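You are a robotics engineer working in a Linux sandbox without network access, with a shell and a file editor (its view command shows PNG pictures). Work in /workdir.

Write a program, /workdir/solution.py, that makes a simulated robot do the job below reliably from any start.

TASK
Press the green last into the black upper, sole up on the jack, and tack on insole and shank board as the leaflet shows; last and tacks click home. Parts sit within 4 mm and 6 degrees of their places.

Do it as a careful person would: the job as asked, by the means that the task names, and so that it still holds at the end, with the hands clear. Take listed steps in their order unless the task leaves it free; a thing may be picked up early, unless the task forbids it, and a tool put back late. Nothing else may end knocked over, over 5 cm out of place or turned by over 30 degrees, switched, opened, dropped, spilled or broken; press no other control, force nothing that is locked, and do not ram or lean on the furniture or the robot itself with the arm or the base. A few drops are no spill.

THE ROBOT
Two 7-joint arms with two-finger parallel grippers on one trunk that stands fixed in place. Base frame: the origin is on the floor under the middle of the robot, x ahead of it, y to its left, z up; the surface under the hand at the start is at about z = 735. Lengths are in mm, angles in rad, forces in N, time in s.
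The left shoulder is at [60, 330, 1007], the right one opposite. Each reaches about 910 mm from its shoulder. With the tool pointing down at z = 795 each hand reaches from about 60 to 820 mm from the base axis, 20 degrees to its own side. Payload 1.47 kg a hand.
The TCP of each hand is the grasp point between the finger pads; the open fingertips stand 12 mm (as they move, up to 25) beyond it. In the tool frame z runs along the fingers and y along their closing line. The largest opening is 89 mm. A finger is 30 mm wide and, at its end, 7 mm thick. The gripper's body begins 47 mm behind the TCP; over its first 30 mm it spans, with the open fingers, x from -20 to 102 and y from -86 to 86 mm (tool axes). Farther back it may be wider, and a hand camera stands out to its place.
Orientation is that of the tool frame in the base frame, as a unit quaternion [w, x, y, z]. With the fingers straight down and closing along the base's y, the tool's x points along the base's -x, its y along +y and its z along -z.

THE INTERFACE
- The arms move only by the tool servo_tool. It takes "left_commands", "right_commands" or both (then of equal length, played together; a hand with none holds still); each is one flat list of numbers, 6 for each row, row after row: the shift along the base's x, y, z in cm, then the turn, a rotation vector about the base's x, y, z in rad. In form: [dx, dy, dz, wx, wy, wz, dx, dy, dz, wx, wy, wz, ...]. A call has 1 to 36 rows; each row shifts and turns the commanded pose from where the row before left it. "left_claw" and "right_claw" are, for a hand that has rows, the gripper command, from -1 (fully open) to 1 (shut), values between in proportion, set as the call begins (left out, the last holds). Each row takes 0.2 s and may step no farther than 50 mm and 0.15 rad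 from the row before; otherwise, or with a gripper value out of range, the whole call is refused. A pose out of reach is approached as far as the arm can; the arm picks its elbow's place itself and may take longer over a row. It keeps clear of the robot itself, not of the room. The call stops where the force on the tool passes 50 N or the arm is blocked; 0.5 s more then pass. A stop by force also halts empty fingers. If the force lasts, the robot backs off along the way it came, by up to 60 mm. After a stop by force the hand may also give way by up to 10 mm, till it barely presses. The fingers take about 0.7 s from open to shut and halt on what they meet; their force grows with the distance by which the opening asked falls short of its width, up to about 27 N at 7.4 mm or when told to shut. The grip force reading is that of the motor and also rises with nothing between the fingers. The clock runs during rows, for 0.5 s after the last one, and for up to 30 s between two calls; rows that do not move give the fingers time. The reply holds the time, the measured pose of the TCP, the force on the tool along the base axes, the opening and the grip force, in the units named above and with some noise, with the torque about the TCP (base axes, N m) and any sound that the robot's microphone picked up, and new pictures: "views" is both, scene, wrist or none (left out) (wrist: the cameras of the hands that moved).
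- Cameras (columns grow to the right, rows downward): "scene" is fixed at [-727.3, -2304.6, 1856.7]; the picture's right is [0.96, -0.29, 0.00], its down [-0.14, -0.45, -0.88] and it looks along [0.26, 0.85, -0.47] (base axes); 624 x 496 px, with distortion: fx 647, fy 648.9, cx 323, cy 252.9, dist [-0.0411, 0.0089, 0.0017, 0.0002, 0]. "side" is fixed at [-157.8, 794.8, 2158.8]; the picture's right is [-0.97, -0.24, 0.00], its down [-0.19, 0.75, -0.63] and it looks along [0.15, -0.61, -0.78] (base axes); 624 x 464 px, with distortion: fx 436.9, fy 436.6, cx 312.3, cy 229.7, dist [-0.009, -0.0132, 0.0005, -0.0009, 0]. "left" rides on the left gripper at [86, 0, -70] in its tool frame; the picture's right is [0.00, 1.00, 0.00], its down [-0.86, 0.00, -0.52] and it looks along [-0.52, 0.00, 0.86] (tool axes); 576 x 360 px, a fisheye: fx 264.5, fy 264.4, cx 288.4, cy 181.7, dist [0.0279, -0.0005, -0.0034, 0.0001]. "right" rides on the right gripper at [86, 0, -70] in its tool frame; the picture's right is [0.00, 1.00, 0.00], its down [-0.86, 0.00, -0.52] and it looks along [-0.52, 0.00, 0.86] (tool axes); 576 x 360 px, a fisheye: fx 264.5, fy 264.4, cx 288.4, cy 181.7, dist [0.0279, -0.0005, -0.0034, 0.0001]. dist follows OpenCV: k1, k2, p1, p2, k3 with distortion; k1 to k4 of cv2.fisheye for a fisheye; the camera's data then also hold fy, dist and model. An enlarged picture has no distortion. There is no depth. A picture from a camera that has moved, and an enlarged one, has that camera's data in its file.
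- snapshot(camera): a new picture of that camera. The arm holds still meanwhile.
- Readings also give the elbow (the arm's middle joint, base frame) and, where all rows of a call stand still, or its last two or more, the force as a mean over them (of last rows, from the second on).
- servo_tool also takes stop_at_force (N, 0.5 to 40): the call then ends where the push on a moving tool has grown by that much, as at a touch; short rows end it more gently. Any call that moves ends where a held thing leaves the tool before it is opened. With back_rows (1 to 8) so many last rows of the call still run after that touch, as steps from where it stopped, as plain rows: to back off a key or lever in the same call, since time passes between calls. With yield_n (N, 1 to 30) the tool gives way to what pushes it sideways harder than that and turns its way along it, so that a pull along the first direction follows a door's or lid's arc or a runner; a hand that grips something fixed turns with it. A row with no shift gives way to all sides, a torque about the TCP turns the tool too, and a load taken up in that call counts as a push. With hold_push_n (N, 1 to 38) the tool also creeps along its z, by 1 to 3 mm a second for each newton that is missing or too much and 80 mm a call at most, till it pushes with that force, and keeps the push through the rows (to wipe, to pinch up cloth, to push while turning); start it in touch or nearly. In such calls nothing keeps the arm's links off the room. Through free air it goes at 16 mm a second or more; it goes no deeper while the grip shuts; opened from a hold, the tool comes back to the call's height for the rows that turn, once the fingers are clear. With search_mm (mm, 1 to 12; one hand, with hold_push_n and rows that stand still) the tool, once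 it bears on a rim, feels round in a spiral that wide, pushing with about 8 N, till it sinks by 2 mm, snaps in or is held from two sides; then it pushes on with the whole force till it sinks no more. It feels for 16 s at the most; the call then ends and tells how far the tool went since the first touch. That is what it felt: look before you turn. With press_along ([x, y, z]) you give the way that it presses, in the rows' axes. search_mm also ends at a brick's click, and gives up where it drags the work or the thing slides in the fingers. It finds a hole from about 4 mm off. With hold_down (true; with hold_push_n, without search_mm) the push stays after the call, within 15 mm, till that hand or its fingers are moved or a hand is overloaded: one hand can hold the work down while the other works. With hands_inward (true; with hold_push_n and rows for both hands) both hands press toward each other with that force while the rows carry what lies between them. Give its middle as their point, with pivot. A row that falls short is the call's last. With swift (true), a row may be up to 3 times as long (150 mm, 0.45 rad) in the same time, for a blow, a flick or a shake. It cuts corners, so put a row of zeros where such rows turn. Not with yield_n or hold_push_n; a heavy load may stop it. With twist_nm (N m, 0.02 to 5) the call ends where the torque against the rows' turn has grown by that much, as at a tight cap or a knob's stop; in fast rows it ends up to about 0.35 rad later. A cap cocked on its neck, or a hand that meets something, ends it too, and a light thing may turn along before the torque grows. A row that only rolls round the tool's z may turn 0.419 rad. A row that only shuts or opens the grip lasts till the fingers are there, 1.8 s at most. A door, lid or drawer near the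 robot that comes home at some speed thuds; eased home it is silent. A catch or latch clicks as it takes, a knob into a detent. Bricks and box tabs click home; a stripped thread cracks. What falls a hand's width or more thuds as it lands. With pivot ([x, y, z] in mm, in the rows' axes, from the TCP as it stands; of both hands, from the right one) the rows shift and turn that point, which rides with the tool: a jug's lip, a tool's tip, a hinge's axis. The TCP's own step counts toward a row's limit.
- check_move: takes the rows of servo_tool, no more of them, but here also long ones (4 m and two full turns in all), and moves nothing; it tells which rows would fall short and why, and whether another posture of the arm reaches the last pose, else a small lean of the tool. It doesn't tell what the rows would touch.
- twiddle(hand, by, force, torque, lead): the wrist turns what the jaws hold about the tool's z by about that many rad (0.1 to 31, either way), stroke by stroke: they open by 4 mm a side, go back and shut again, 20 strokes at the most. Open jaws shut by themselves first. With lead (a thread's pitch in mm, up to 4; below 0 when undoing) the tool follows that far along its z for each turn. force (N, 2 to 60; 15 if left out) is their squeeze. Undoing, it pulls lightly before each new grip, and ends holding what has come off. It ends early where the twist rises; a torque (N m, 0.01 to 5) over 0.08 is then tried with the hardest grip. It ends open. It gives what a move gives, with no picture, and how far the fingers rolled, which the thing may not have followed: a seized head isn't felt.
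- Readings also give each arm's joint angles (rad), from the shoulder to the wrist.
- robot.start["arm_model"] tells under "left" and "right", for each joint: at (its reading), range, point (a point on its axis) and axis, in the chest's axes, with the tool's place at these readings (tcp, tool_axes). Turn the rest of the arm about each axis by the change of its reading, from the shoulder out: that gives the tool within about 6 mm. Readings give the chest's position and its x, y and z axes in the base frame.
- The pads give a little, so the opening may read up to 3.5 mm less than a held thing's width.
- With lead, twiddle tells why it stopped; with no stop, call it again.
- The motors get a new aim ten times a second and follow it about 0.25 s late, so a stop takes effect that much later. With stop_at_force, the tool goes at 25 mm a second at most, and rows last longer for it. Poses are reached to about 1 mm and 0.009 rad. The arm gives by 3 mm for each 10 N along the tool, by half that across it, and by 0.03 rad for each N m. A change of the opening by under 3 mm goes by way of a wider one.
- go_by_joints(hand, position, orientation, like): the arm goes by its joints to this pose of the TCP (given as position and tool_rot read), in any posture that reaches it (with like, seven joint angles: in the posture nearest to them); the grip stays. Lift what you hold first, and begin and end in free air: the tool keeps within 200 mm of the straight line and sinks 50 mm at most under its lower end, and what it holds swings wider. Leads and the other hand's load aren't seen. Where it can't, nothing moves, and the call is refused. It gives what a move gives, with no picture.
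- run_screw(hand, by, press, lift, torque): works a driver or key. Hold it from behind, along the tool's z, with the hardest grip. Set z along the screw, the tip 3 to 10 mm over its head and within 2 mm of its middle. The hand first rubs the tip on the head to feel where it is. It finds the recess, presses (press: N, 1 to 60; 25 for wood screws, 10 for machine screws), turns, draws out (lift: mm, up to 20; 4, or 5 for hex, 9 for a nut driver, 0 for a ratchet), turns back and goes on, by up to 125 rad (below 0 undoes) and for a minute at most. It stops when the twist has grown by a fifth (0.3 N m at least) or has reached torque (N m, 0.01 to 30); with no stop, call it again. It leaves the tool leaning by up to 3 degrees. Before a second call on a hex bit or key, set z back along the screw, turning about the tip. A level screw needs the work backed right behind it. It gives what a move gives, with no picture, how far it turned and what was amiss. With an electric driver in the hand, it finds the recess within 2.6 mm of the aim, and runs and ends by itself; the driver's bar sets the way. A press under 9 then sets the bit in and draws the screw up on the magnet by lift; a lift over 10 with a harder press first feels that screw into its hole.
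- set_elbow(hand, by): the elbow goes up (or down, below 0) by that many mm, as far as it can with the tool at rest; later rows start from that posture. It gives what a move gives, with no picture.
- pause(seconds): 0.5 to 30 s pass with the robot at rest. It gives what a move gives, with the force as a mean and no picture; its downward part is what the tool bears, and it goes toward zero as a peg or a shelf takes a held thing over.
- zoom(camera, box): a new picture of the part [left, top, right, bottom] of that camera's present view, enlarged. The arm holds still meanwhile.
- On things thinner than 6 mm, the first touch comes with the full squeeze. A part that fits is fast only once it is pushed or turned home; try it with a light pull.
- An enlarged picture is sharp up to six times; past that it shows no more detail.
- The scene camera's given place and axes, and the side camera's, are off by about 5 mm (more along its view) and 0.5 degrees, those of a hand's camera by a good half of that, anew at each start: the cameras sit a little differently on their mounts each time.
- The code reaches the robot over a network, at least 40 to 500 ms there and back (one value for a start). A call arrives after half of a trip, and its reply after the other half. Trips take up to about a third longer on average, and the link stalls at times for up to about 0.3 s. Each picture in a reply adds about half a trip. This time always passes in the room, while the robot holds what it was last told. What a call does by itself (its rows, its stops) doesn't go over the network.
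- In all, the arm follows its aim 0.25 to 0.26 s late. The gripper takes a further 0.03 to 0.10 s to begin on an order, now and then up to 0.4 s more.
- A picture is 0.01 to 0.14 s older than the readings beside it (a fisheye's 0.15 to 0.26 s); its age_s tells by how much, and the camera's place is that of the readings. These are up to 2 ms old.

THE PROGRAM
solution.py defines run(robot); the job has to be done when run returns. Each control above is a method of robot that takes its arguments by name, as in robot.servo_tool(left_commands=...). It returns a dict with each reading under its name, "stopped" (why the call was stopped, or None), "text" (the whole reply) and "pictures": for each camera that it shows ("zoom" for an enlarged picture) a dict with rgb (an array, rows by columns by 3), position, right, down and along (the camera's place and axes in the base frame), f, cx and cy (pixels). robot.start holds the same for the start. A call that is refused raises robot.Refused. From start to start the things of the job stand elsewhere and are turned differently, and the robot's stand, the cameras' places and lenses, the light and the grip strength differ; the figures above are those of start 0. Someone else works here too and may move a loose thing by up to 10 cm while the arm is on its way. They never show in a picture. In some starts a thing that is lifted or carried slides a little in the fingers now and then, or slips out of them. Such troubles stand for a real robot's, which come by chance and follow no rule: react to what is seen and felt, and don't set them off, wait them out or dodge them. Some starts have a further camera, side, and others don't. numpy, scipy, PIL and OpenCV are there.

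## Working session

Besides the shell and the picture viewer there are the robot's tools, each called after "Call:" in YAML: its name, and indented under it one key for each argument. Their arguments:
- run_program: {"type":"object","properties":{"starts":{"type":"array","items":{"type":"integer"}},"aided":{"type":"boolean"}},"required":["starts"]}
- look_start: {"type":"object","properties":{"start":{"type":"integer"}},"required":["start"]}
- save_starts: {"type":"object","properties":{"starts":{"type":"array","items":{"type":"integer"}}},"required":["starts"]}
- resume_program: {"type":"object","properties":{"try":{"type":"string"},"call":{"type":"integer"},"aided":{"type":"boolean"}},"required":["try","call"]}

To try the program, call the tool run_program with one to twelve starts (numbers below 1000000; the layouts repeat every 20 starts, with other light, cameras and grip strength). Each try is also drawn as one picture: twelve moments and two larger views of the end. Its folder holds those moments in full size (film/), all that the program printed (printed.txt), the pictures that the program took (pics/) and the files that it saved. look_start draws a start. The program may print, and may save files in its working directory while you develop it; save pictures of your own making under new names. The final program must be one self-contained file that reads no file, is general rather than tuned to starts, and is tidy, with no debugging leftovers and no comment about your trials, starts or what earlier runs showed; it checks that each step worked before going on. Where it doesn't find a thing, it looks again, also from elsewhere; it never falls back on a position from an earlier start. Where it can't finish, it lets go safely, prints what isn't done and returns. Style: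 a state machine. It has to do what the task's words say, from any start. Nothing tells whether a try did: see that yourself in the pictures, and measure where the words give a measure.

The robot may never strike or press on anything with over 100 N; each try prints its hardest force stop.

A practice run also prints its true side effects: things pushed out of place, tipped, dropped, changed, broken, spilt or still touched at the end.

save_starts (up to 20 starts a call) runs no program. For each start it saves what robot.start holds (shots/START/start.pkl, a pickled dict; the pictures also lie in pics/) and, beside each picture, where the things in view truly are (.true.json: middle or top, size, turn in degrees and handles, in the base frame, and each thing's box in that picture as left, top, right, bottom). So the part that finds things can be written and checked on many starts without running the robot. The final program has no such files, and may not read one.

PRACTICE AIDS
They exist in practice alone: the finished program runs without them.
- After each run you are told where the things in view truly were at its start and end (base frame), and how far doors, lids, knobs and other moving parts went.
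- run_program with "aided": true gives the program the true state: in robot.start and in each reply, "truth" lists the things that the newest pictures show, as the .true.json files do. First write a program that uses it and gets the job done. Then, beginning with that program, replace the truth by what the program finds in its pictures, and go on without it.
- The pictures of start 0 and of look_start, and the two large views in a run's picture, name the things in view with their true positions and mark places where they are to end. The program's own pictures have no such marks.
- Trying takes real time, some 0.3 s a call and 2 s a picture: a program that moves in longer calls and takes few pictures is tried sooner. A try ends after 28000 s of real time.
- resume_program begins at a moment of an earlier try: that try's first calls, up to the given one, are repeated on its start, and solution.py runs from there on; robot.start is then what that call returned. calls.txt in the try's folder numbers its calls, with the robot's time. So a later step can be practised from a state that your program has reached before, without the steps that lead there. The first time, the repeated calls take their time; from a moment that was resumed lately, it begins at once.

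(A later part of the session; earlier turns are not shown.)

```bash
cd /workdir; cat src/40_job.py
```

```text
# ---------------------------------------------------------------- the job

State = enum.Enum("State", """SURVEY CALIBRATE NEXT PICK_SHOE TURN_SHOE SEAT_SHOE CHECK_UPPER PRESS_LAST PICK_SHEET LAY_SHEET
                              CHECK_SHEET FIND_TACK PICK_TACK MOVE_TACK DRIVE_TACK PRESS_TACK INSPECT RECOVER
                              GIVE_UP DONE""")

STRAYS = Tack("clearing of the jack", 0, 0)  # tacks that lie where the shoe would cover them are first laid aside
ABOVE = [(0, 0), (12, 180), (25, 180)]
PATIENCE = 10  # troubles with one part before giving up


class Job:
    """Each state is a method that returns the next state, or raises Trouble, which leads to RECOVER."""

    def __init__(self, robot):
        self.cell = Cell(robot)
        self.left, self.right = self.cell.arms
        self.blocks = self.cell.blocks
        self.todo = [STRAYS, UPPER, LAST, INSOLE, SHANK, *TACKS]
        self.troubles = collections.Counter()
        self.uncalibrated = [self.right, self.left]
        self.views, self.rounds, self.heads, self.seen = [], 0, [], {}
        self.jack = self.jack_view = self.plan = self.seat = self.tack = None
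        self.clicks = 0

    def run(self):
        state = State.SURVEY
        while state is not State.DONE:
            try:
                state = getattr(self, state.name.lower())()
            except (Trouble, ValueError, cv2.error) as trouble:
                print(f"{state.name}: {trouble}")
                state = State.DONE if state is State.GIVE_UP else State.RECOVER

    @property
    def part(self):
        return self.todo[0] if self.todo else None

    @property
    def holder(self):
        return next((arm for arm in self.cell.arms if arm.grip), None)

    @property
    def clicked(self):
        return self.cell.clicks > self.clicks

    def finished(self):
        print(f"done: {self.todo.pop(0).name}")
        self.clicks = self.cell.clicks
        return State.NEXT

    def next(self):
        if self.jack is None:
            return State.SURVEY
        if self.uncalibrated:
            return State.CALIBRATE
        if self.part is None:
            return State.INSPECT
        return {Shoe: State.PICK_SHOE, Sheet: State.PICK_SHEET, Tack: State.FIND_TACK}[type(self.part)]

    # -- looking round

    def look_round(self):
        """Wide views of the bench, from other places each time, and the spots in them that may be tacks."""
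        shift = np.array([(0, 0, 0), (-70, 50, 0), (50, -60, 0)][self.rounds % 3])
        self.rounds, views = self.rounds + 1, []
        for arm in self.cell.arms:
            arm.park()
        for arm, places in ((self.left, ((450, 400, 0), (680, 280, 25), (480, 170, 0))),
                            (self.right, ((450, -280, 0), (680, -120, 25), (480, -30, 0)))):
            for x, y, tilt in places:
                target = shift + [x, y, BENCH]
                if arm.aim(target, 400, [(tilt, 180), (tilt + 15, 180)]):
                    views.append(arm.picture(target, 400))
            arm.park()
        self.views, self.plan = views, Plan(views, np.array([560, 0, BENCH]), 620, 4.0)
        spots = [(np.linalg.norm(pixel - view.centre), self.under(view, pixel))
                 for view in views for pixel, _ in find_heads(view, BENCH)]
        self.heads = []
        for _, spot in sorted(spots, key=first):
            if all(np.linalg.norm(spot - other) > 15 for other in self.heads):
                self.heads.append(spot)

    def under(self, view, pixel):
        """Where the head of a tack is that shows at this pixel: on the shoe's sole or else on the bench."""
        if self.seat is not None:
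            spot = view.on_plane(pixel, self.seat.p + 11 * Z)
            if cv2.pointPolygonTest(np.float32(INSOLE.outline), tuple((self.seat.inv @ spot)[:2]), True) > -6:
                return spot
        return view.on_plane(pixel, (BENCH + 10) * Z)

    def leads(self, pattern, level, least):
        """The poses at which the wide views show something like the pattern, best first."""
        if not self.views:
            self.look_round()
        found = [pattern.search(view, view.on_plane(view.centre, level * Z), 320) for view in self.views]
        poses = []
        for score, pose in sorted(found, key=first, reverse=True):
            if score > least and all(pose.off(other)[0] > 40 for other in poses):
                poses.append(pose)
        return poses

    def places(self, part):
        """Where to look for a shoe or a sheet: first where it was last seen, then by the wide views."""
        if part in self.seen:
            yield self.seen.pop(part)
        if isinstance(part, Sheet):
            yield from self.leads(part.pattern, BENCH + RAILS + THICK, 0.55)
        else:
            yield from (pose for pose in self.leads(part.pattern, BENCH, 0.4) if pose.off(self.jack)[0] > 45)

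    def survey(self):
        """Finds the jack and what stands in the arms' way. Till then the bench is taken to be full of things."""
        self.blocks["bench"] = [Block(Pose(), (150, 1100), (-1000, 1000), (0, BENCH + 90))]
        self.blocks["leaflets"] = [Block(Pose(BENCH * Z), (540, 1100), (-1000, 1000), (0, 270), LEAN)]
        for rough in self.leads(JACK, BENCH, 0.45):
            self.blocks["leaflets"] = self.plan.leaflets(rough.p[0] + 130) or self.blocks["leaflets"]
            view = self.left.look(rough.p, 170, 300, ABOVE)[0]
            score, jack = JACK.search(view, rough.p, 25, heading(rough.R[:, 0]), 12)
            if score > 0.55:
                break
        else:
            raise Trouble("the jack is not in sight")
        self.jack, self.jack_view = jack, view
        self.blocks.update(jack_blocks(jack))
        for shoe in (UPPER, LAST):
            for rough in itertools.islice(self.places(shoe), 1):
                self.seen[shoe] = rough
                self.blocks[shoe] = shoe.blocks(shoe.resting(rough.p, heading(rough.R[:, 0]), 180))
        self.blocks["bench"] = [Block(Pose(), (150, 1100), (-1000, 1000), (0, BENCH + 25))]
        self.left.park()
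        return State.NEXT

    def calibrate(self):
        """Learns how a camera sits on its hand, from the holes of the two sheets seen from many sides."""
        arm, sheets = self.uncalibrated[0], {}
        for sheet in (INSOLE, SHANK):
            for rough in itertools.islice(self.places(sheet), 1):
                self.seen[sheet], sheets[sheet] = rough, []
        if INSOLE not in sheets:
            raise Trouble("the insole is not in sight")
        target = self.seen[INSOLE] @ [-10, -35, 0]
        for tilt, azimuth, distance, roll in ((0, 0, 300, 0), (35, 90, 240, 0), (30, 135, 240, 70), (35, 180, 240, -60),
                                              (30, -90, 240, 0), (0, 0, 200, 0), (25, 0, 240, 0)):
            directions = [(tilt, azimuth * arm.side), (tilt - 12, azimuth * arm.side)]
            if arm.aim(target, distance, directions, rolls=arm.side * np.array([roll, roll / 2, 30, -30])):
                view = arm.picture(target, 125)
                for sheet, sightings in sheets.items():
                    rough = self.seen[sheet]
                    score, pose = sheet.pattern.best(view, rough.p, 20, 1.5, [heading(rough.R[:, 0])])
                    sightings += sight_holes([view], pose, sheet.holes, 5) if score > 0.55 else []
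        arm.park()
        sheets = {sheet: sightings for sheet, sightings in sheets.items() if len(sightings) >= 3 * len(sheet.holes)}
        if INSOLE not in sheets:
            raise Trouble("the insole's holes were seen too seldom")
        mount, miss = fit_mount(list(sheets.values()), [self.seen[sheet] for sheet in sheets])
        if miss > 0.5:
            raise Trouble(f"the views of the {arm.name} camera do not agree")
        self.uncalibrated.pop(0).mount = mount
        if arm is self.left:
            self.jack_view.pose = self.jack_view.given @ mount
            self.jack = JACK.search(self.jack_view, self.jack.p, 12, heading(self.jack.R[:, 0]), 6)[1]
            self.blocks.update(jack_blocks(self.jack))
        return State.NEXT

    # -- upper and last

    def find_shoe(self, shoe):
        for rough in self.places(shoe):
            arm = self.cell.nearer(rough.p)[0]
            arm.other.park()
            views = arm.look(np.r_[rough.p[:2], BENCH + 35], 170, 310, ABOVE,
                             [(40, 90 * arm.side), (28, 90 * arm.side)], [(40, 180), (28, 180), (30, 135 * arm.side)])
            agree, pose = fit_lying_shoe(shoe, views, rough)
            if agree > 0.7:
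                self.blocks[shoe] = shoe.blocks(pose)
                return pose
        raise Trouble(f"the {shoe.name} is not where it was seen")

    def measure_shoe(self, arm, *directions):
        """Fits the shoe in a hand to views from the other one, of which the first shows its profile."""
        shoe, held = arm.grip.part, arm.grip.held
        views = arm.other.look(arm.pose @ held @ shoe.solid.middle, 165, 300, *directions)
        swung = [arm.pose @ Pose(R=turn(Y, swing)) @ held for swing in range(-48, 49, 6)]
        guesses = arm.pose @ held, max(match_shoe(shoe, views[0], swung, 25), key=first)[1]
        agree, pose = max((fit_shape(shoe.solid, views, guess, [8, 8, 8, 5, 5, 5]) for guess in guesses), key=first)
        if agree < 0.55 or len(views) < 2:
            raise Trouble(f"the {shoe.name} cannot be made out in the {arm.name} hand")
        arm.grip = arm.grip._replace(held=arm.pose.inv @ pose)

    def pick_shoe(self):
        """A shoe that stands on its sole is taken by the left hand, to be turned over."""
        shoe = self.part
        pose = self.find_shoe(shoe)
        if pose.R[2, 2] > 0.9:
            arm, tools = self.left, [pose @ shoe.give @ Pose(R=turn(Z, end) @ DOWNWARD) for end in (0, 180)]
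        else:
            raise Trouble(f"the {shoe.name} lies on its side")
        arm.other.park()
        tool = next((t for t in tools if arm.reaches(t.shifted(70 * Z), 8) is not None), None)
        if tool is None:
            raise Trouble(f"the {shoe.name} is out of reach")
        arm.claw(OPEN)
        arm.travel(tool.shifted(70 * Z))
        agree, now = fit_shape(shoe.solid, [arm.picture(pose.p, 170)], pose, [4, 4, 0.3, 0.3, 0.3, 3], reach=(8, 4, 3))
        if agree < 0.45 or now.off(pose)[0] > 6:
            raise Trouble(f"the {shoe.name} has been moved")
        if arm.feel(tool, 6, step=8):
            raise Trouble(f"the fingers met something on their way to the {shoe.name}")
        arm.take(shoe, pose, 0)
        del self.blocks[shoe]
        arm.rise(120)
        return State.TURN_SHOE

    def turn_shoe(self):
        """The left hand holds the shoe out on its side, and the right one takes it by the sole."""
        shoe, giver, taker = self.part, self.left, self.right
        source = giver.grip.source
        offers = [Pose([x, y, z], turn(X, -90)) for z in (960, 990) for y in (source.p[1] - 70, 90, 30)
                  for x in (np.clip(source.p[0], 420, 520), 470)]
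        for offer in offers:
            if (giver.reaches(offer @ giver.grip.held.inv, 20) is not None
                    and all(taker.posture(offer @ Pose(shoe.take - back * Z)) is not None for back in (0, 90))):
                break
        else:
            raise Trouble(f"there is no room to turn the {shoe.name} over")
        giver.carry(offer @ giver.grip.held.inv)
        taker.claw(OPEN)
        self.measure_shoe(giver, [(25, -90), (38, -90)], [(75, -90), (62, -90), (70, -120)])
        if (giver.pose @ giver.grip.held).off(offer)[1] > 5:
            giver.glide(offer @ giver.grip.held.inv, step=15, swing=0.06)
        pose = giver.pose @ giver.grip.held
        tool = pose @ Pose(shoe.take)
        taker.travel(tool @ Pose(-80 * Z))
        if taker.feel(tool, 6, step=8):
            raise Trouble(f"the right hand met the {shoe.name} too soon")
        taker.take(shoe, pose, 0, source)
        giver.release(OPEN)
        giver.glide(giver.pose @ Pose(-110 * Z), step=25)
        giver.park()
        return State.SEAT_SHOE

    def seat_shoe(self):
        """Lowers the upper onto the jack, or the last into the upper till the fingers meet its rim."""
        shoe, arm, goal = self.part, self.right, self.jack @ SHOE_ON_JACK
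        arm.carry(goal.shifted(120 * Z) @ arm.grip.held.inv)
        self.measure_shoe(arm, [(80, 90), (68, 90)], [(50, 90), (50, 120)])
        tool = goal @ arm.grip.held.inv
        arm.glide(tool.shifted(110 * Z), step=15, swing=0.06)
        arm.trim(tool.shifted(110 * Z))
        arm.feel(tool.shifted(-4 * Z), 4, step=6)
        if arm.pose.p[2] - tool.p[2] > (8 if shoe is UPPER else 32):
            raise Trouble(f"the {shoe.name} met something {arm.pose.p[2] - tool.p[2]:.0f} mm over its seat")
        arm.release(OPEN)
        self.blocks["shoe"] = UPPER.blocks(goal)
        arm.rise(70)
        return State.CHECK_UPPER if shoe is UPPER else State.PRESS_LAST

    def check_upper(self):
        goal = self.jack @ SHOE_ON_JACK
        self.right.park()
        views = self.left.look(goal @ [0, 0, 30], 165, 300, [(55, 90), (45, 120)], ABOVE)
        agree, pose = fit_shape(UPPER.solid, views, goal, [5, 5, 3, 3, 3, 3])
        far, turned = pose.off(goal)
        if agree < 0.55 or far > 6 or turned > 6:
            raise Trouble("the upper does not sit on the jack")
        return self.finished()

    def measure_holes(self, holes, pose):
        """The pose of the last or of a sheet on it, by its holes: seen from above and from the left."""
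        target = pose @ [-10, 0, 0]
        views = self.right.look(target, 105, 220, ABOVE) + self.left.look(target, 105, 260, [(50, 90), (50, 120), (60, 90)])
        pose = fit_holes(sight_holes(views, pose, holes, 9), pose, len(holes) + 1, rise=4, tilt=1.5)
        if pose is None:
            raise Trouble(f"the holes of the {self.part.name} do not show where they should")
        return pose

    def press_last(self):
        """Presses on the last's sole, at one spot after another, till it clicks home."""
        arm, seat = self.right, self.jack @ SEAT_ON_JACK
        self.left.park()
        for x in (-45, -70, 0, 45):
            if self.clicked:
                break
            tool = seat @ Pose([x, 0, tip_reach(0)], DOWNWARD)
            arm.claw(0)
            arm.carry(tool.shifted(50 * Z))
            arm.press(tool.shifted(-10 * Z), self.clicks)
            arm.glide(tool.shifted(60 * Z), step=20)
        arm.claw(OPEN)
        self.seat = self.measure_holes(LAST_HOLES, seat)
        if not self.clicked and self.seat.p[2] > seat.p[2] + 2:
            raise Trouble("the last has not gone home")
        return self.finished()

    # -- insole and shank board

    def find_sheet(self, sheet):
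        for rough in self.places(sheet):
            views = self.right.look(rough @ sheet.points.mean(0), 145, 260, ABOVE, [(30, -90), (30, 180), (30, -135)])
            score, pose = sheet.pattern.search(views[0], rough.p, 30, heading(rough.R[:, 0]), 12)
< truncated lines 304-319 >
...he {sheet.name} has been moved")
        if not arm.feel(tool, 2, step=3):
            arm.trim(tool)
        elif arm.pose.p[2] > tool.p[2] + 4:
            raise Trouble(f"the fingers met something on their way to the {sheet.name}")
        arm.take(sheet, pose, sheet.width - 5)
        arm.rise(30, step=10)
        arm.rise(max(40, self.seat.p[2] + 60 - arm.pose.p[2] + tip_reach(arm.gap)), step=30)
        return State.LAY_SHEET

    def lay_sheet(self):
        """Brings the sheet's holes over those of the last, sets it down and lets go."""
        sheet, arm, goal = self.part, self.right, self.seat @ self.part.on_seat
        held = arm.grip.held
        arm.carry(goal.shifted(45 * Z) @ held.inv)
        self.left.aim(goal @ [-10, 0, 0], 260, [(55, 90), (55, 120), (65, 90)])
        arm.glide(goal.shifted(16 * Z) @ held.inv, step=15)
        for leeway in (12, 3, 3, 3):
            pose = arm.pose @ held
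            sightings = sight_holes([self.left.picture(pose @ [-10, 0, 0], 105)], pose, sheet.holes, leeway)
            for hole in sheet.holes[:2]:
                sightings += sight_holes([arm.picture(pose @ hole, 16 + leeway)], pose, [hole], leeway)
            pose = fit_holes(sightings, pose, 3, rise=2, tilt=2)
            if pose is None:
                raise Trouble(f"the {sheet.name} cannot be made out in the hand")
            held = arm.pose.inv @ pose
            if leeway < 12 and np.linalg.norm((pose @ sheet.holes - goal @ sheet.holes)[:, :2], axis=1).max() < 0.7:
                break
            arm.trim(goal.shifted(6 * Z) @ held.inv)
        if arm.feel(arm.pose.shifted(-9 * Z), 2, step=1.5):
            arm.rise(0.6)
        arm.release(arm.gap + 12)
        arm.rise(60)
        arm.claw(OPEN)
        return State.CHECK_SHEET

    def check_sheet(self):
        sheet, goal = self.part, self.seat @ self.part.on_seat
        pose = self.measure_holes(sheet.holes, goal)
        miss = np.linalg.norm((pose @ sheet.holes - goal @ sheet.holes)[:, :2], axis=1).max()
        if miss > 2.5:
            self.seen[sheet] = pose
            raise Trouble(f"the {sheet.name} lies {miss:.1f} mm off")
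        return self.finished()

    # -- tacks

    def driven(self, spot):
        return any(np.linalg.norm(self.seat @ tack.hole + HEAD / 2 * Z - spot) < 11 for tack in TACKS if tack not in self.todo)

    def loose_heads(self):
        """The spots that may be loose tacks: not driven, not printed and, while clearing the jack, close to it."""
        spots = [p for p in self.heads
                 if not self.driven(p) and not any(block.shades(p) for block in self.blocks["leaflets"])]
        if self.part is STRAYS:
            return [p for p in spots if self.blocks["plate"][0].distance(p[None])[0] < 40]
        return spots

    def find_tack(self):
        """Looks closely at one spot: from above, which also shows what stands round the tack, and from its side."""
        if self.part is STRAYS and self.views and not self.loose_heads():
            return self.finished()
        if not (self.views and self.loose_heads()):
            self.look_round()
            if not self.loose_heads() and self.part is not STRAYS:
                raise Trouble("no loose tack is in sight")
            return State.FIND_TACK
        spot = self.loose_heads()[0]
        self.heads = [p for p in self.heads if p is not spot]
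        self.blocks.pop("relief", None)
        for arm in self.cell.nearer(spot):
            arm.other.park()
            arm.claw(OPEN)
            if arm.aim(spot, 230, ABOVE):
                break
        else:
            return State.FIND_TACK
        wide = arm.picture(spot, 135)
        head = find_head(wide, spot, 70)
        if head is None:
            return State.FIND_TACK
        spot = wide.on_plane(head[0], spot)
        if angle(wide.pose.p - spot, Z) > 8 and arm.aim(spot, 230, ABOVE):
            wide = arm.picture(spot, 135)
        above, plan = arm.picture(spot, 42), Plan([wide], np.r_[spot[:2], BENCH], 130, 0.6)
        for azimuth in sorted(range(-180, 180, 45), key=lambda a: plan.screen(a) + abs(a - 120 * arm.side) / 1000)[:5]:
            if arm.aim(spot, 230, [(30, azimuth)]):
                tack = fit_tack([above, arm.picture(spot, 48)], spot, 22)
                if tack is not None and not self.driven(tack @ SPOOL.middle):
                    break
        else:
            return State.FIND_TACK
        floor = (tack @ SPOOL.middle)[2] - FLANGE
        if floor < BENCH + 5:
            floor, self.blocks["relief"] = BENCH, plan.relief(wide, tack)
        elif self.blocks["plate"][0].distance(tack.p[None])[0] < 10:
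            floor = BENCH + PLATE if floor < BENCH + 30 else floor
        self.tack = tack, floor
        return State.PICK_TACK

    def room_for(self, tool, opening, floor=BENCH):
        """How far the hand stays from everything but the floor under its fingertips."""
        points, without = tool @ hand_points(int(opening)), ["bench"] + ["plate"] * (floor > BENCH + 9) + ["shoe"] * (floor > BENCH + 99)
        room = self.cell.distance(points[points[:, 2] < floor + 26], without).min()
        return room if room < 1 else self.cell.distance(points, without).min()

    def choose_way(self, tack, floor):
        """The best grip for which there is room, with the arm for it and its posture over the tack; or None.

        After troubles the choice is a little random, so that the same one is not made over and over.
        """
        def cost(way):
            return way.cost - 10 * (way.ready and self.part is not STRAYS) + np.random.rand() * self.troubles[self.part] / 3

        best = np.inf, None
        for least, way in sorted(((cost(way), way) for way in tack_ways(tack, floor)), key=first):
            if least >= best[0]:
                break
            room = self.room_for(way.tool, way.opening, floor)
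            room = room if room < 1.2 else min(room, self.room_for(way.tool, way.width, floor) + 0.5, 4)
            found = room >= 1.2 and least + 4 - room < best[0] and self.hover([way.tool])
            if found:
                best = least + 4 - room, (way, *found)
        return best[1]

    def hover(self, tools):
        """An arm that can be at these poses and above them, with its posture over the first; or None."""
        for arm in self.cell.nearer(tools[0].p):
            joints = arm.posture(tools[0].shifted(70 * Z))
            if joints is not None and arm.follow(tools, joints):
                return arm, joints
        return None

    def pick_tack(self):
        """Takes the tack so that it can be driven or, failing that, so that it can be laid somewhere better."""
        tack, floor = self.tack
        choice, middle = self.choose_way(tack, floor), tack @ SPOOL.middle
        self.blocks.pop("relief", None)
        if choice is None:
            raise Trouble("the fingers cannot get at the tack")
        way, arm, joints = choice
        arm.other.park()
        arm.claw(way.opening)
        arm.travel(way.tool.shifted(70 * Z), joints)
        arm.glide(way.tool.shifted(26 * Z), step=15)
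        arm.trim(way.tool.shifted(26 * Z))
        if find_head(arm.picture(middle, 25), middle, 6) is None:
            raise Trouble("the tack has been moved")
        if tack.R[2, 0] < -0.9:
            arm.feel(way.tool, 2, step=3)
        elif arm.feel(way.tool.shifted(-2.5 * Z), 2, step=3):
            arm.rise(0.5 + tip_reach(way.width) - tip_reach(way.opening))
        if arm.pose.p[2] > way.tool.p[2] + 4.5:
            raise Trouble("the fingers met something on their way to the tack")
        arm.take(self.part, tack, 0)
        if way.ready:
            arm.grip.held.p[1] = 0
        arm.rise(30, step=10)
        arm.rise(90)
        self.heads = [p for p in self.heads if np.linalg.norm((p - middle)[:2]) > 14]
        return State.DRIVE_TACK if way.ready and self.part is not STRAYS else State.MOVE_TACK

    def move_tack(self):
        """Lays the tack on a bare part of the bench, turned so that it can be taken ready for driving."""
        arm = self.holder
        held, source = arm.grip.held, arm.grip.source
        room = ndimage.distance_transform_edt(self.plan.mat) * self.plan.grain
        spots = self.plan.points[::3, ::3][room[::3, ::3] > 30] + FLANGE * Z
        worth = np.minimum(room[::3, ::3][room[::3, ::3] > 30], 55) - np.linalg.norm(spots - source.p, axis=1) / 25
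        free = (self.cell.distance(spots, without=["bench"]) > 55) & (cdist(spots, self.heads + [source.p]).min(1) > 50)
        for spot, yaw in itertools.product(spots[free][np.argsort(-worth[free])][:120:3], (180, 135, 225, 90, 270)):
            tack = tack_pose(spot, turn(Z, yaw) @ X)
            R = turn(Z, yaw - heading(source.R[:, 0])) @ (source @ held.inv).R
            tool = Pose(np.r_[(tack.p - R @ held.p)[:2], BENCH - (arm.skin(1) @ R[2]).min()], R)
            again = next(tack_ways(tack, BENCH)).tool
            if (min(self.room_for(tool, arm.gap + 14), self.room_for(again, 26)) > 20 and self.hover([again])
                    and all(arm.posture(tool.shifted(up * Z)) is not None for up in (0, 70))):
                break
        else:
            raise Trouble("there is no bare place for the tack")
        arm.travel(tool.shifted(70 * Z))
        arm.glide(tool.shifted(20 * Z), step=15)
        arm.set_down(tool.shifted(-3 * Z), arm.gap + 14)
        self.heads.insert(0, spot)
        self.troubles[self.part] += 0.5
        return State.FIND_TACK if self.troubles[self.part] < PATIENCE else State.GIVE_UP

    def drive_tack(self):
        """Brings the pin over its hole, as both cameras see them, and pushes the tack home."""
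        arm, hole = self.holder, self.seat @ self.part.hole
        held = arm.grip.held
        upright = held.R[2, 0] > 0.7

        def over(R, height):
            return Pose(hole + height * Z - R @ (held @ (PIN * X)), R)

        arm.other.park()
        for azimuth in arm.side * (np.array([0, 20, -20, 40, -40]) + (20 if upright else 90)):
            R = pin_down(held, azimuth)
            joints = arm.reaches(over(R, 50), 12)
            if joints is not None and arm.follow([over(R, -PIN)], joints):
                break
        else:
            raise Trouble("the hand cannot get over the hole")
        arm.travel(over(R, 50), joints)
        sides = [sorted((azimuth + by, azimuth - by), key=lambda a: np.cos(np.radians(a))) for by in (115, 135, 90, 60)]
        arm.glide(over(R, 18), step=15)
        if not arm.other.aim(hole + 10 * Z, 210, [(tilt, a) for tilt in (60, 50) for pair in sides for a in pair]):
            raise Trouble("the other camera cannot get a view of the hole")
        arm.feel(over(R, 7), 2, step=3)
        for _ in range(5):
            views = [arm.picture(hole + 12 * Z, 24), arm.other.picture(hole + 12 * Z, 26)]
            held = fit_held_tack(views, arm.pose, held)
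            pixels = [find_hole(view, hole, 4.5) for view in views]
            if held is None or any(pixel is None for pixel in pixels):
                raise Trouble("the pin or its hole cannot be made out")
            hole = triangulate(views, pixels)
            askew = angle(arm.pose.R @ held.R[:, 0], -Z)
            if askew > 20:
                raise Trouble("the tack has turned in the fingers")
            if askew < 6 and np.linalg.norm((arm.pose @ held @ (PIN * X) - hole)[:2]) < 0.7:
                break
            R = R if askew < 6 else pin_down(held, azimuth)
            arm.trim(over(R, 6))
        home = arm.pose.shifted((over(R, -PIN).p[2] - arm.pose.p[2]) * Z)
        arm.feel(home.shifted(-2 * Z), 5, step=2.5)
        if arm.pose.p[2] > home.p[2] + 8:
            raise Trouble(f"the pin stopped {arm.pose.p[2] - home.p[2]:.0f} mm short")
        arm.press(home.shifted(-6 * Z), self.clicks)
        arm.release(28)
        arm.glide(arm.pose @ Pose(-45 * Z), step=15)
        arm.rise(50)
        self.seat = self.seat.shifted((hole - self.seat @ self.part.hole) * [1, 1, 0])
        self.blocks[self.part] = [Block(Pose(hole), (-7, 7), (-7, 7), (0, 18))]
        return self.finished() if self.clicked else State.PRESS_TACK

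    def press_tack(self):
        """Presses on the head of a tack that stands in its hole."""
        hole = self.seat @ self.part.hole
        tool = Pose(hole + (HEAD + tip_reach(0)) * Z, DOWNWARD)
        arm = next((arm for arm in self.cell.nearer(hole) if arm.reaches(tool) is not None), self.right)
        arm.other.park()
        arm.claw(0)
        arm.travel(tool.shifted(50 * Z))
        arm.press(tool.shifted(-8 * Z), self.clicks)
        proud = arm.pose.p[2] - tool.p[2]
        arm.rise(60)
        if not self.clicked and abs(proud) > 2:
            raise Trouble(f"the tack stands {proud:.0f} mm proud")
        return self.finished()

    # -- the end

    def inspect(self):
        """Sees that each tack's head sits on its sheet, and takes the hands away."""
        self.left.park()
        self.right.claw(OPEN)
        views = self.right.look(self.seat @ [-10, 0, 10], 115, 240, ABOVE, [(45, -90), (40, -135)])
        self.right.park()
        for tack in TACKS:
            middle = self.seat @ tack.hole + HEAD / 2 * Z
            heads = [find_head(view, middle, 14) for view in views]
            if len(views) < 2 or any(head is None for head in heads):
                print(f"not seen in its place: {tack.name}")
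            else:
                print(f"{tack.name}: {np.round(triangulate(views, [pixel for pixel, _ in heads]) - middle, 1)} mm from its place")
        return State.DONE

    def recover(self):
        """Draws the hands back. A hand that still holds its part tries again; otherwise the part is looked for anew."""
        self.troubles[self.part] += 1
        self.blocks.pop("relief", None)
        if self.troubles[self.part] > PATIENCE:
            return State.GIVE_UP
        for arm in self.cell.arms:
            if not arm.grip or not arm.holds():
                arm.withdraw()
        arm = self.holder
        if arm is None:
            self.views, self.seen = [], {}
            return State.NEXT
        arm.rise(40)
        arm.other.park()
        if isinstance(self.part, Shoe):
            return State.TURN_SHOE if arm is self.left else State.SEAT_SHOE
        return State.LAY_SHEET if isinstance(self.part, Sheet) else State.MOVE_TACK

    def give_up(self):
        """Puts down what is held where it was taken, and says what is left."""
        print("not done:", ", ".join(part.name for part in self.todo) or "the last look")
        for arm in self.cell.arms:
            if arm.grip:
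                R = frame(arm.pose.R[:, 0], -Z) if arm.pose.R[2, 2] < -0.5 else DOWNWARD
                tool = Pose(np.r_[arm.grip.source.p[:2], BENCH + 20], R)
                arm.travel(tool.shifted(170 * Z))
                arm.set_down(tool, OPEN)
            arm.park()
        return State.DONE


def run(robot):
    Job(robot).run()
```

```bash
cd /workdir; sed -n 300,322p src/40_job.py; cat src/30_arm.py
```

```text
    def find_sheet(self, sheet):
        for rough in self.places(sheet):
            views = self.right.look(rough @ sheet.points.mean(0), 145, 260, ABOVE, [(30, -90), (30, 180), (30, -135)])
            score, pose = sheet.pattern.search(views[0], rough.p, 30, heading(rough.R[:, 0]), 12)
            sightings = sight_holes(views, pose, sheet.holes, 10) if score > 0.6 else []
            pose = fit_holes(sightings, pose, len(sheet.holes) + 1, rise=15, tilt=2)
            if pose is not None:
                return pose
        raise Trouble(f"the {sheet.name} is not where it was seen")

    def pick_sheet(self):
        """Takes the sheet by its edges with a light squeeze, the fingertips a little below it."""
        sheet, arm = self.part, self.right
        pose = self.find_sheet(sheet)
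        tool = pose @ Pose([sheet.GRIP, sheet.centre, tip_reach(sheet.width) - THICK - 2.5], DOWNWARD)
        arm.claw(sheet.width + 16)
        arm.travel(tool.shifted(60 * Z))
        arm.glide(tool.shifted(14 * Z), step=15)
        if find_hole(arm.picture(pose.p, 22), pose.p, 3) is None:
            raise Trouble(f"the {sheet.name} has been moved")
        if not arm.feel(tool, 2, step=3):
            arm.trim(tool)
        elif arm.pose.p[2] > tool.p[2] + 4:


# ---------------------------------------------------------------- the arms


class Trouble(Exception):
    """A step did not go as it should; the state machine decides what to do about it."""


class Refusal(Trouble):
    """The robot would not make a move."""


class Arm:
    REST = np.array([0, 0, 0, 1.5, 0, 1.2, 0])

    def __init__(self, cell, name):
        self.cell, self.name = cell, name
        start = cell.robot.start
        model = start["arm_model"][name]
        chest = Pose(start["chest position"], np.transpose(start["chest axes"]))
        self.zero, (self.low, self.high) = np.array(model["at"]), np.transpose(model["range"])
        self.pivots, self.axes = chest @ model["point"], unit(np.array(model["axis"]) @ chest.R.T)
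        self.tool = chest @ Pose(model["tcp"], Rotation.from_matrix(np.transpose(model["tool_axes"])).as_matrix())
        self.cross = np.array([np.cross(np.eye(3), a) for a in self.axes])
        self.side = 1 if name == "left" else -1
        self.lens = start["pictures"].get(name)
        self.mount = Pose()
        self.grip, self.asked = None, OPEN

    def reading(self, key):
        return np.array(self.cell.reply[f"{self.name}_{key}"], float)

    @property
    def pose(self):
        return Pose(self.reading("position"), Rotation.from_quat(np.roll(self.reading("tool_rot"), -1)).as_matrix())

    @property
    def joints(self):
        return self.reading("joint angles")

    @property
    def gap(self):
        return float(self.reading("finger_gap"))

    @property
    def other(self):
        return self.cell.left if self is self.cell.right else self.cell.right

    # -- kinematics

    def forward(self, joints):
        by = (joints - self.zero)[:, None, None]
        turns = np.eye(3) + np.sin(by) * self.cross + (1 - np.cos(by)) * self.cross @ self.cross
        R, t, pivots, axes = np.eye(3), np.zeros(3), np.zeros((7, 3)), np.zeros((7, 3))
        for i in range(7):
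            pivots[i], axes[i] = R @ self.pivots[i] + t, R @ self.axes[i]
            R = R @ turns[i]
            t = pivots[i] - R @ self.pivots[i]
        return Pose(R @ self.tool.p + t, R @ self.tool.R), pivots, axes

    def inverse(self, goal, joints, settle=0):
        """Joint angles for a pose, found from the given ones; for some steps they are drawn toward a tidy posture."""
        for step in range(settle + 20):
            pose, pivots, axes = self.forward(joints)
            miss = np.r_[(goal.p - pose.p) / 300, rotvec(goal.R @ pose.R.T)]
            if step >= settle and np.abs(miss).max() < 2e-3:
                return joints
            J = np.vstack([np.cross(axes, pose.p - pivots).T / 300, axes.T])
            inverse = J.T @ np.linalg.inv(J @ J.T + 1e-3 * np.eye(6))
            move = inverse @ miss
            if step < settle:
                pull = (self.REST - joints) * [0.3, 0.1, 0.5, 0, 0.15, 0.1, 0.1]
                move += pull - inverse @ J @ pull
            joints = np.clip(joints + move * min(1, 0.5 / np.abs(move).max()), self.low + 0.05, self.high - 0.05)
        return None

    def ease(self, joints):
        """How far (rad) a posture is from the joints' stops, a straight arm and a straight wrist."""
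        return min((joints - self.low).min(), (self.high - joints).min(), joints[3] - 0.3, joints[5] - 0.15)

    def posture(self, goal):
        """An easy posture for the pose, elbow up, or None."""
        out = goal.p - 200 * goal.R[:, 2] - self.pivots[0]
        sign = self.axes[0][2]
        swing = np.arctan2(out[1], out[0])
        level = turn(Z, -np.degrees(swing)) @ goal.R
        for roll in (0.0, 1.0):
            seed = self.REST + [sign * swing, 0, 0, 0.5, roll * sign * np.sign(level[1, 2]) * 1.4, 0, 0]
            tool = self.forward(seed)[0]
            about = rotvec(goal.R @ tool.R.T) @ self.forward(seed)[2][6]
            seed[6] = np.clip(about, -2.8, 2.8)
            joints = self.inverse(goal, seed, settle=14)
            if joints is not None and self.ease(joints) > 0.12:
                return joints
        return None

    def follow(self, poses, joints):
        """The postures along a line of poses, or None where the arm cannot follow it with ease."""
        path = []
        for pose in poses:
            joints = self.inverse(pose, joints)
            if joints is None or self.ease(joints) < 0.04:
                return None
            path.append(joints)
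        return path

    # -- clearance

    def links(self, joints):
        """Balls (middles, radii) that stand for the arm from the shoulder to the gripper's body."""
        pose, pivots, _ = self.forward(joints)
        spine = [pivots[1], pivots[3], pivots[4], pivots[6], pose.p - 125 * pose.R[:, 2]]
        middles = np.concatenate([np.linspace(a, b, n) for a, b, n in zip(spine, spine[1:], (5, 8, 3, 2))])
        return middles, np.r_[np.full(5, 70), np.linspace(70, 55, 8), np.full(3, 52), 48, 45]

    def clearance(self, joints):
        """The least distance from the arm, the hand and its load to the room and the other arm."""
        pose = self.forward(joints)[0]
        points = pose @ self.skin(3)
        middles, radii = self.links(joints)
        everything, size = np.vstack([points, middles]), np.r_[np.zeros(len(points)), radii]
        theirs, their_size = self.other.balls()
        apart = cdist(everything, theirs) - their_size - size[:, None]
        return float(min((self.cell.distance(everything) - size).min(), apart.min()))

    def skin(self, every):
        """Some of the points on the hand and on what it holds, in the tool frame."""
        points = hand_points(int(self.gap))[::every]
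        return np.vstack([points, self.grip.held @ self.grip.part.points]) if self.grip else points

    def balls(self):
        middles, radii = self.links(self.joints)
        points = self.pose @ self.skin(4)[::3]
        return np.vstack([middles, points]), np.r_[radii, np.full(len(points), 8.0)]

    # -- motion

    def line(self, goal, start=None, step=40.0, swing=0.13):
        start = start or self.pose
        shift, about = goal.p - start.p, rotvec(goal.R @ start.R.T)
        count = int(np.ceil(max(np.linalg.norm(shift) / step, np.linalg.norm(about) / swing, 1)))
        shares = np.arange(1, count + 1) / count
        if count > 3:
            shares = np.cumsum(np.r_[0.3, 0.7, np.ones(count - 2), 0.7, 0.3]) / count
        return [start.nudged(s * np.r_[shift, about]) for s in shares]

    def play(self, poses, **options):
        """Sends the poses as rows. Returns why the arm was stopped, or None."""
        rows = [np.r_[(b.p - a.p) / 10, rotvec(b.R @ a.R.T)] for a, b in zip([self.pose] + poses, poses)]
        for i in range(0, len(rows), 36):
            reply = self.cell.call("servo_tool", **{f"{self.name}_commands": np.ravel(rows[i:i + 36]).tolist()}, **options)
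            if reply["stopped"]:
                return reply["stopped"]
        return None

    def glide(self, goal, step=40.0, swing=0.13):
        """A straight move through free air."""
        stopped = self.play(self.line(goal, step=step, swing=swing))
        if stopped or self.pose.off(goal)[0] > 8:
            raise Trouble(f"the {self.name} arm did not get where it should ({stopped})")

    def feel(self, goal, force, step=5.0):
        """A slow straight move that ends at a touch. Returns whether it did."""
        stopped = self.play(self.line(goal, step=step), stop_at_force=force)
        if self.grip and not self.holds():
            raise Trouble(f"the {self.grip.part.name} has left the {self.name} hand")
        if not stopped and self.pose.off(goal)[0] > 3:  # it still pushes, with too little force for a stop
            self.play([self.pose.shifted(self.pose.p - goal.p)])
            return True
        return stopped is not None

    def trim(self, goal):
        """Takes out the millimetre by which a move falls short."""
        if max(self.pose.off(goal)) > 3:
            self.glide(goal, step=8, swing=0.04)
        for _ in range(3):
            far, turned = self.pose.off(goal)
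            if far < 0.55 and turned < 0.4:
                break
            self.play([self.pose.nudged(0.6 * np.r_[goal.p - self.pose.p, rotvec(goal.R @ self.pose.R.T)])])

    def rise(self, by, step=20.0):
        self.glide(self.pose.shifted(by * Z), step=step)

    def claw(self, gap):
        """Opens or shuts the fingers to this gap; 0 is the full squeeze."""
        gap = min(float(gap), OPEN)
        if gap != self.asked:
            self.asked = gap
            self.cell.call("servo_tool", **{f"{self.name}_commands": [0.0] * 6, f"{self.name}_claw": 1 - 2 * gap / OPEN})

    def holds(self):
        return self.gap > self.asked + 2.5

    def take(self, part, pose, gap, source=None):
        """Shuts the fingers on a part that has this pose."""
        self.claw(gap)
        if not self.holds():
            raise Trouble(f"the {self.name} hand did not get hold of the {part.name}")
        self.grip = Grip(part, self.pose.inv @ pose, source or pose)

    def release(self, gap):
        self.grip = None
        self.claw(gap)

    def set_down(self, lowest, gap):
        if self.feel(lowest, 2, step=4):
            self.rise(0.5)
        self.release(gap)
        self.rise(90)

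    def withdraw(self):
        """Lets go and backs out along the fingers, if they may be close to something."""
        self.release(max(self.gap, self.asked) + 12)
        if self.clearance(self.joints) < 30:
            self.glide(self.pose @ Pose(-80 * Z), step=20)

    def press(self, goal, clicks):
        """Pushes toward the goal, harder each time, till more than so many things have clicked home."""
        for force in (5, 10, 16, 24):
            if self.cell.clicks > clicks or not self.feel(goal, force, step=3 if force > 5 else 5):
                break

    def route(self, goal, joints, margin):
        """Postures from here to the goal whose straight connections keep clear: direct, or by way of raised ones."""
        here = self.joints
        least = min(margin, self.clearance(here) - 1, self.clearance(joints) - 1)

        def free(a, b):
            count = int(np.abs(b - a).max() / 0.09) + 2
            floor = min(self.forward(a)[0].p[2], self.forward(b)[0].p[2]) - 45
            return all(self.forward(q)[0].p[2] > floor and self.clearance(q) > least for q in np.linspace(a, b, count))

        if free(here, joints):
            return [joints]
        home = self.posture(self.home)
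        ups = [[self.inverse(p.shifted([-back, 0, rise]), q) for rise, back in ((60, 0), (130, 30), (200, 80))]
               for p, q in ((self.pose, here), (goal, joints))]
        outs = [here] + [q for q in ups[0] if q is not None and free(here, q)]
        ins = [joints] + [q for q in ups[1] if q is not None and free(q, joints)]
        for via in ([], [home]):
            for a, b in itertools.product(outs, ins):
                chain = [a] + via + [b]
                if all(free(p, q) for p, q in zip(chain, chain[1:])):
                    return [q for q in chain if q is not here and q is not joints] + [joints]
        return None

    def travel(self, goal, joints=None, margin=20.0):
        """A long move, by the joints, that keeps clear of the room and the other arm."""
        joints = self.posture(goal) if joints is None else joints
        route = None if joints is None else self.route(goal, joints, margin)
        if route is None:
            raise Trouble(f"the {self.name} arm has no way to {np.round(goal.p)}")
        for q in route:
            self.leap(q, goal if q is joints else None)

    def leap(self, joints, pose=None, splits=2):
        """One move by the joints, or several shorter ones if the robot finds no way for it."""
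        pose = pose or self.forward(joints)[0]
        try:
            reply = self.cell.call("go_by_joints", hand=self.name, position=pose.p.tolist(), like=joints.tolist(),
                                   orientation=np.roll(Rotation.from_matrix(pose.R).as_quat(), 1).tolist())
        except Refusal:
            if not splits:
                raise
            self.leap((self.joints + joints) / 2, None, splits - 1)
            self.leap(joints, pose, splits - 1)
        else:
            if reply["stopped"] or self.pose.off(pose)[0] > 10:
                raise Trouble(f"the {self.name} arm was stopped on its way ({reply['stopped']})")

    def carry(self, goal):
        """A long move with a load: straight and smooth if that is free, else by the joints."""
        path = self.follow(self.line(goal), self.joints)
        if path and self.ease(path[-1]) > 0.12:
            room = [self.clearance(joints) for joints in [self.joints] + path]
            if min(room) > min(20.0, room[0] - 1, room[-1] - 1):
                return self.glide(goal, step=25.0, swing=0.1)
        return self.travel(goal)

    def reaches(self, goal, margin=-np.inf):
        """The posture for a pose, if the arm can take it up with this much room round it; else None."""
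        joints = self.posture(goal)
        return joints if joints is not None and self.clearance(joints) > margin else None

    @property
    def home(self):
        return Pose([360, 1.15 * self.pivots[0][1], 1060], DOWNWARD)

    def park(self):
        if self.pose.off(self.home)[0] > 20:
            self.travel(self.home)

    # -- the hand's camera

    def picture(self, target, radius):
        """An enlarged picture of a ball round the target."""
        if not self.cell.still:
            self.cell.call("pause", seconds=0.5)
        self.lens = self.lens or self.cell.call("snapshot", camera=self.name)["pictures"][self.name]
        whole = View(self.lens, self.pose @ CAMERA, self.mount)
        half = int(np.clip(radius * whole.scale(target), 24, 175))
        u, v = (int(c) for c in np.clip(whole.project(target), half, np.array(whole.rgb.shape[1::-1]) - half))
        reply = self.cell.call("zoom", camera=self.name, box=[u - half, v - half, u + half, v + half])
        hands = [self.pose @ solid for solid in in_the_way(self.gap)]
        hands += [self.other.pose @ solid for solid in hand_solids(self.other.gap)]
        return View(reply["pictures"]["zoom"], self.pose @ CAMERA, self.mount, hands)

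    def aim(self, target, distance, directions, rolls=(0, 45, -45, 90, -90, 135, -135, 180)):
        """Brings the camera so far from the target, in the first of the directions that can be taken up.

        A direction is a tilt from straight above and the azimuth toward which it tilts. Returns whether it could.
        """
        for (tilt, azimuth), roll in itertools.product(directions, rolls):
            R = turn(turn(Z, azimuth) @ Y, tilt) @ turn(Z, roll) @ DOWNWARD @ turn(Y, CAMERA_TILT)
            pose = Pose(target - R @ (CAMERA.p + distance * CAMERA.R[:, 2]), R)
            joints = self.reaches(pose, 22.0)
            if joints is not None and self.route(pose, joints, 20.0):
                with contextlib.suppress(Refusal):
                    self.travel(pose, joints)
                    return True
        return False

    def look(self, target, radius, distance, *choices):
        """One picture for each list of directions from which the camera can see the target; at least one."""
        views = [self.picture(target, radius) for directions in choices if self.aim(target, distance, directions)]
        if not views:
            raise Trouble(f"the {self.name} camera cannot get a view of {np.round(target)}")
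        return views
```

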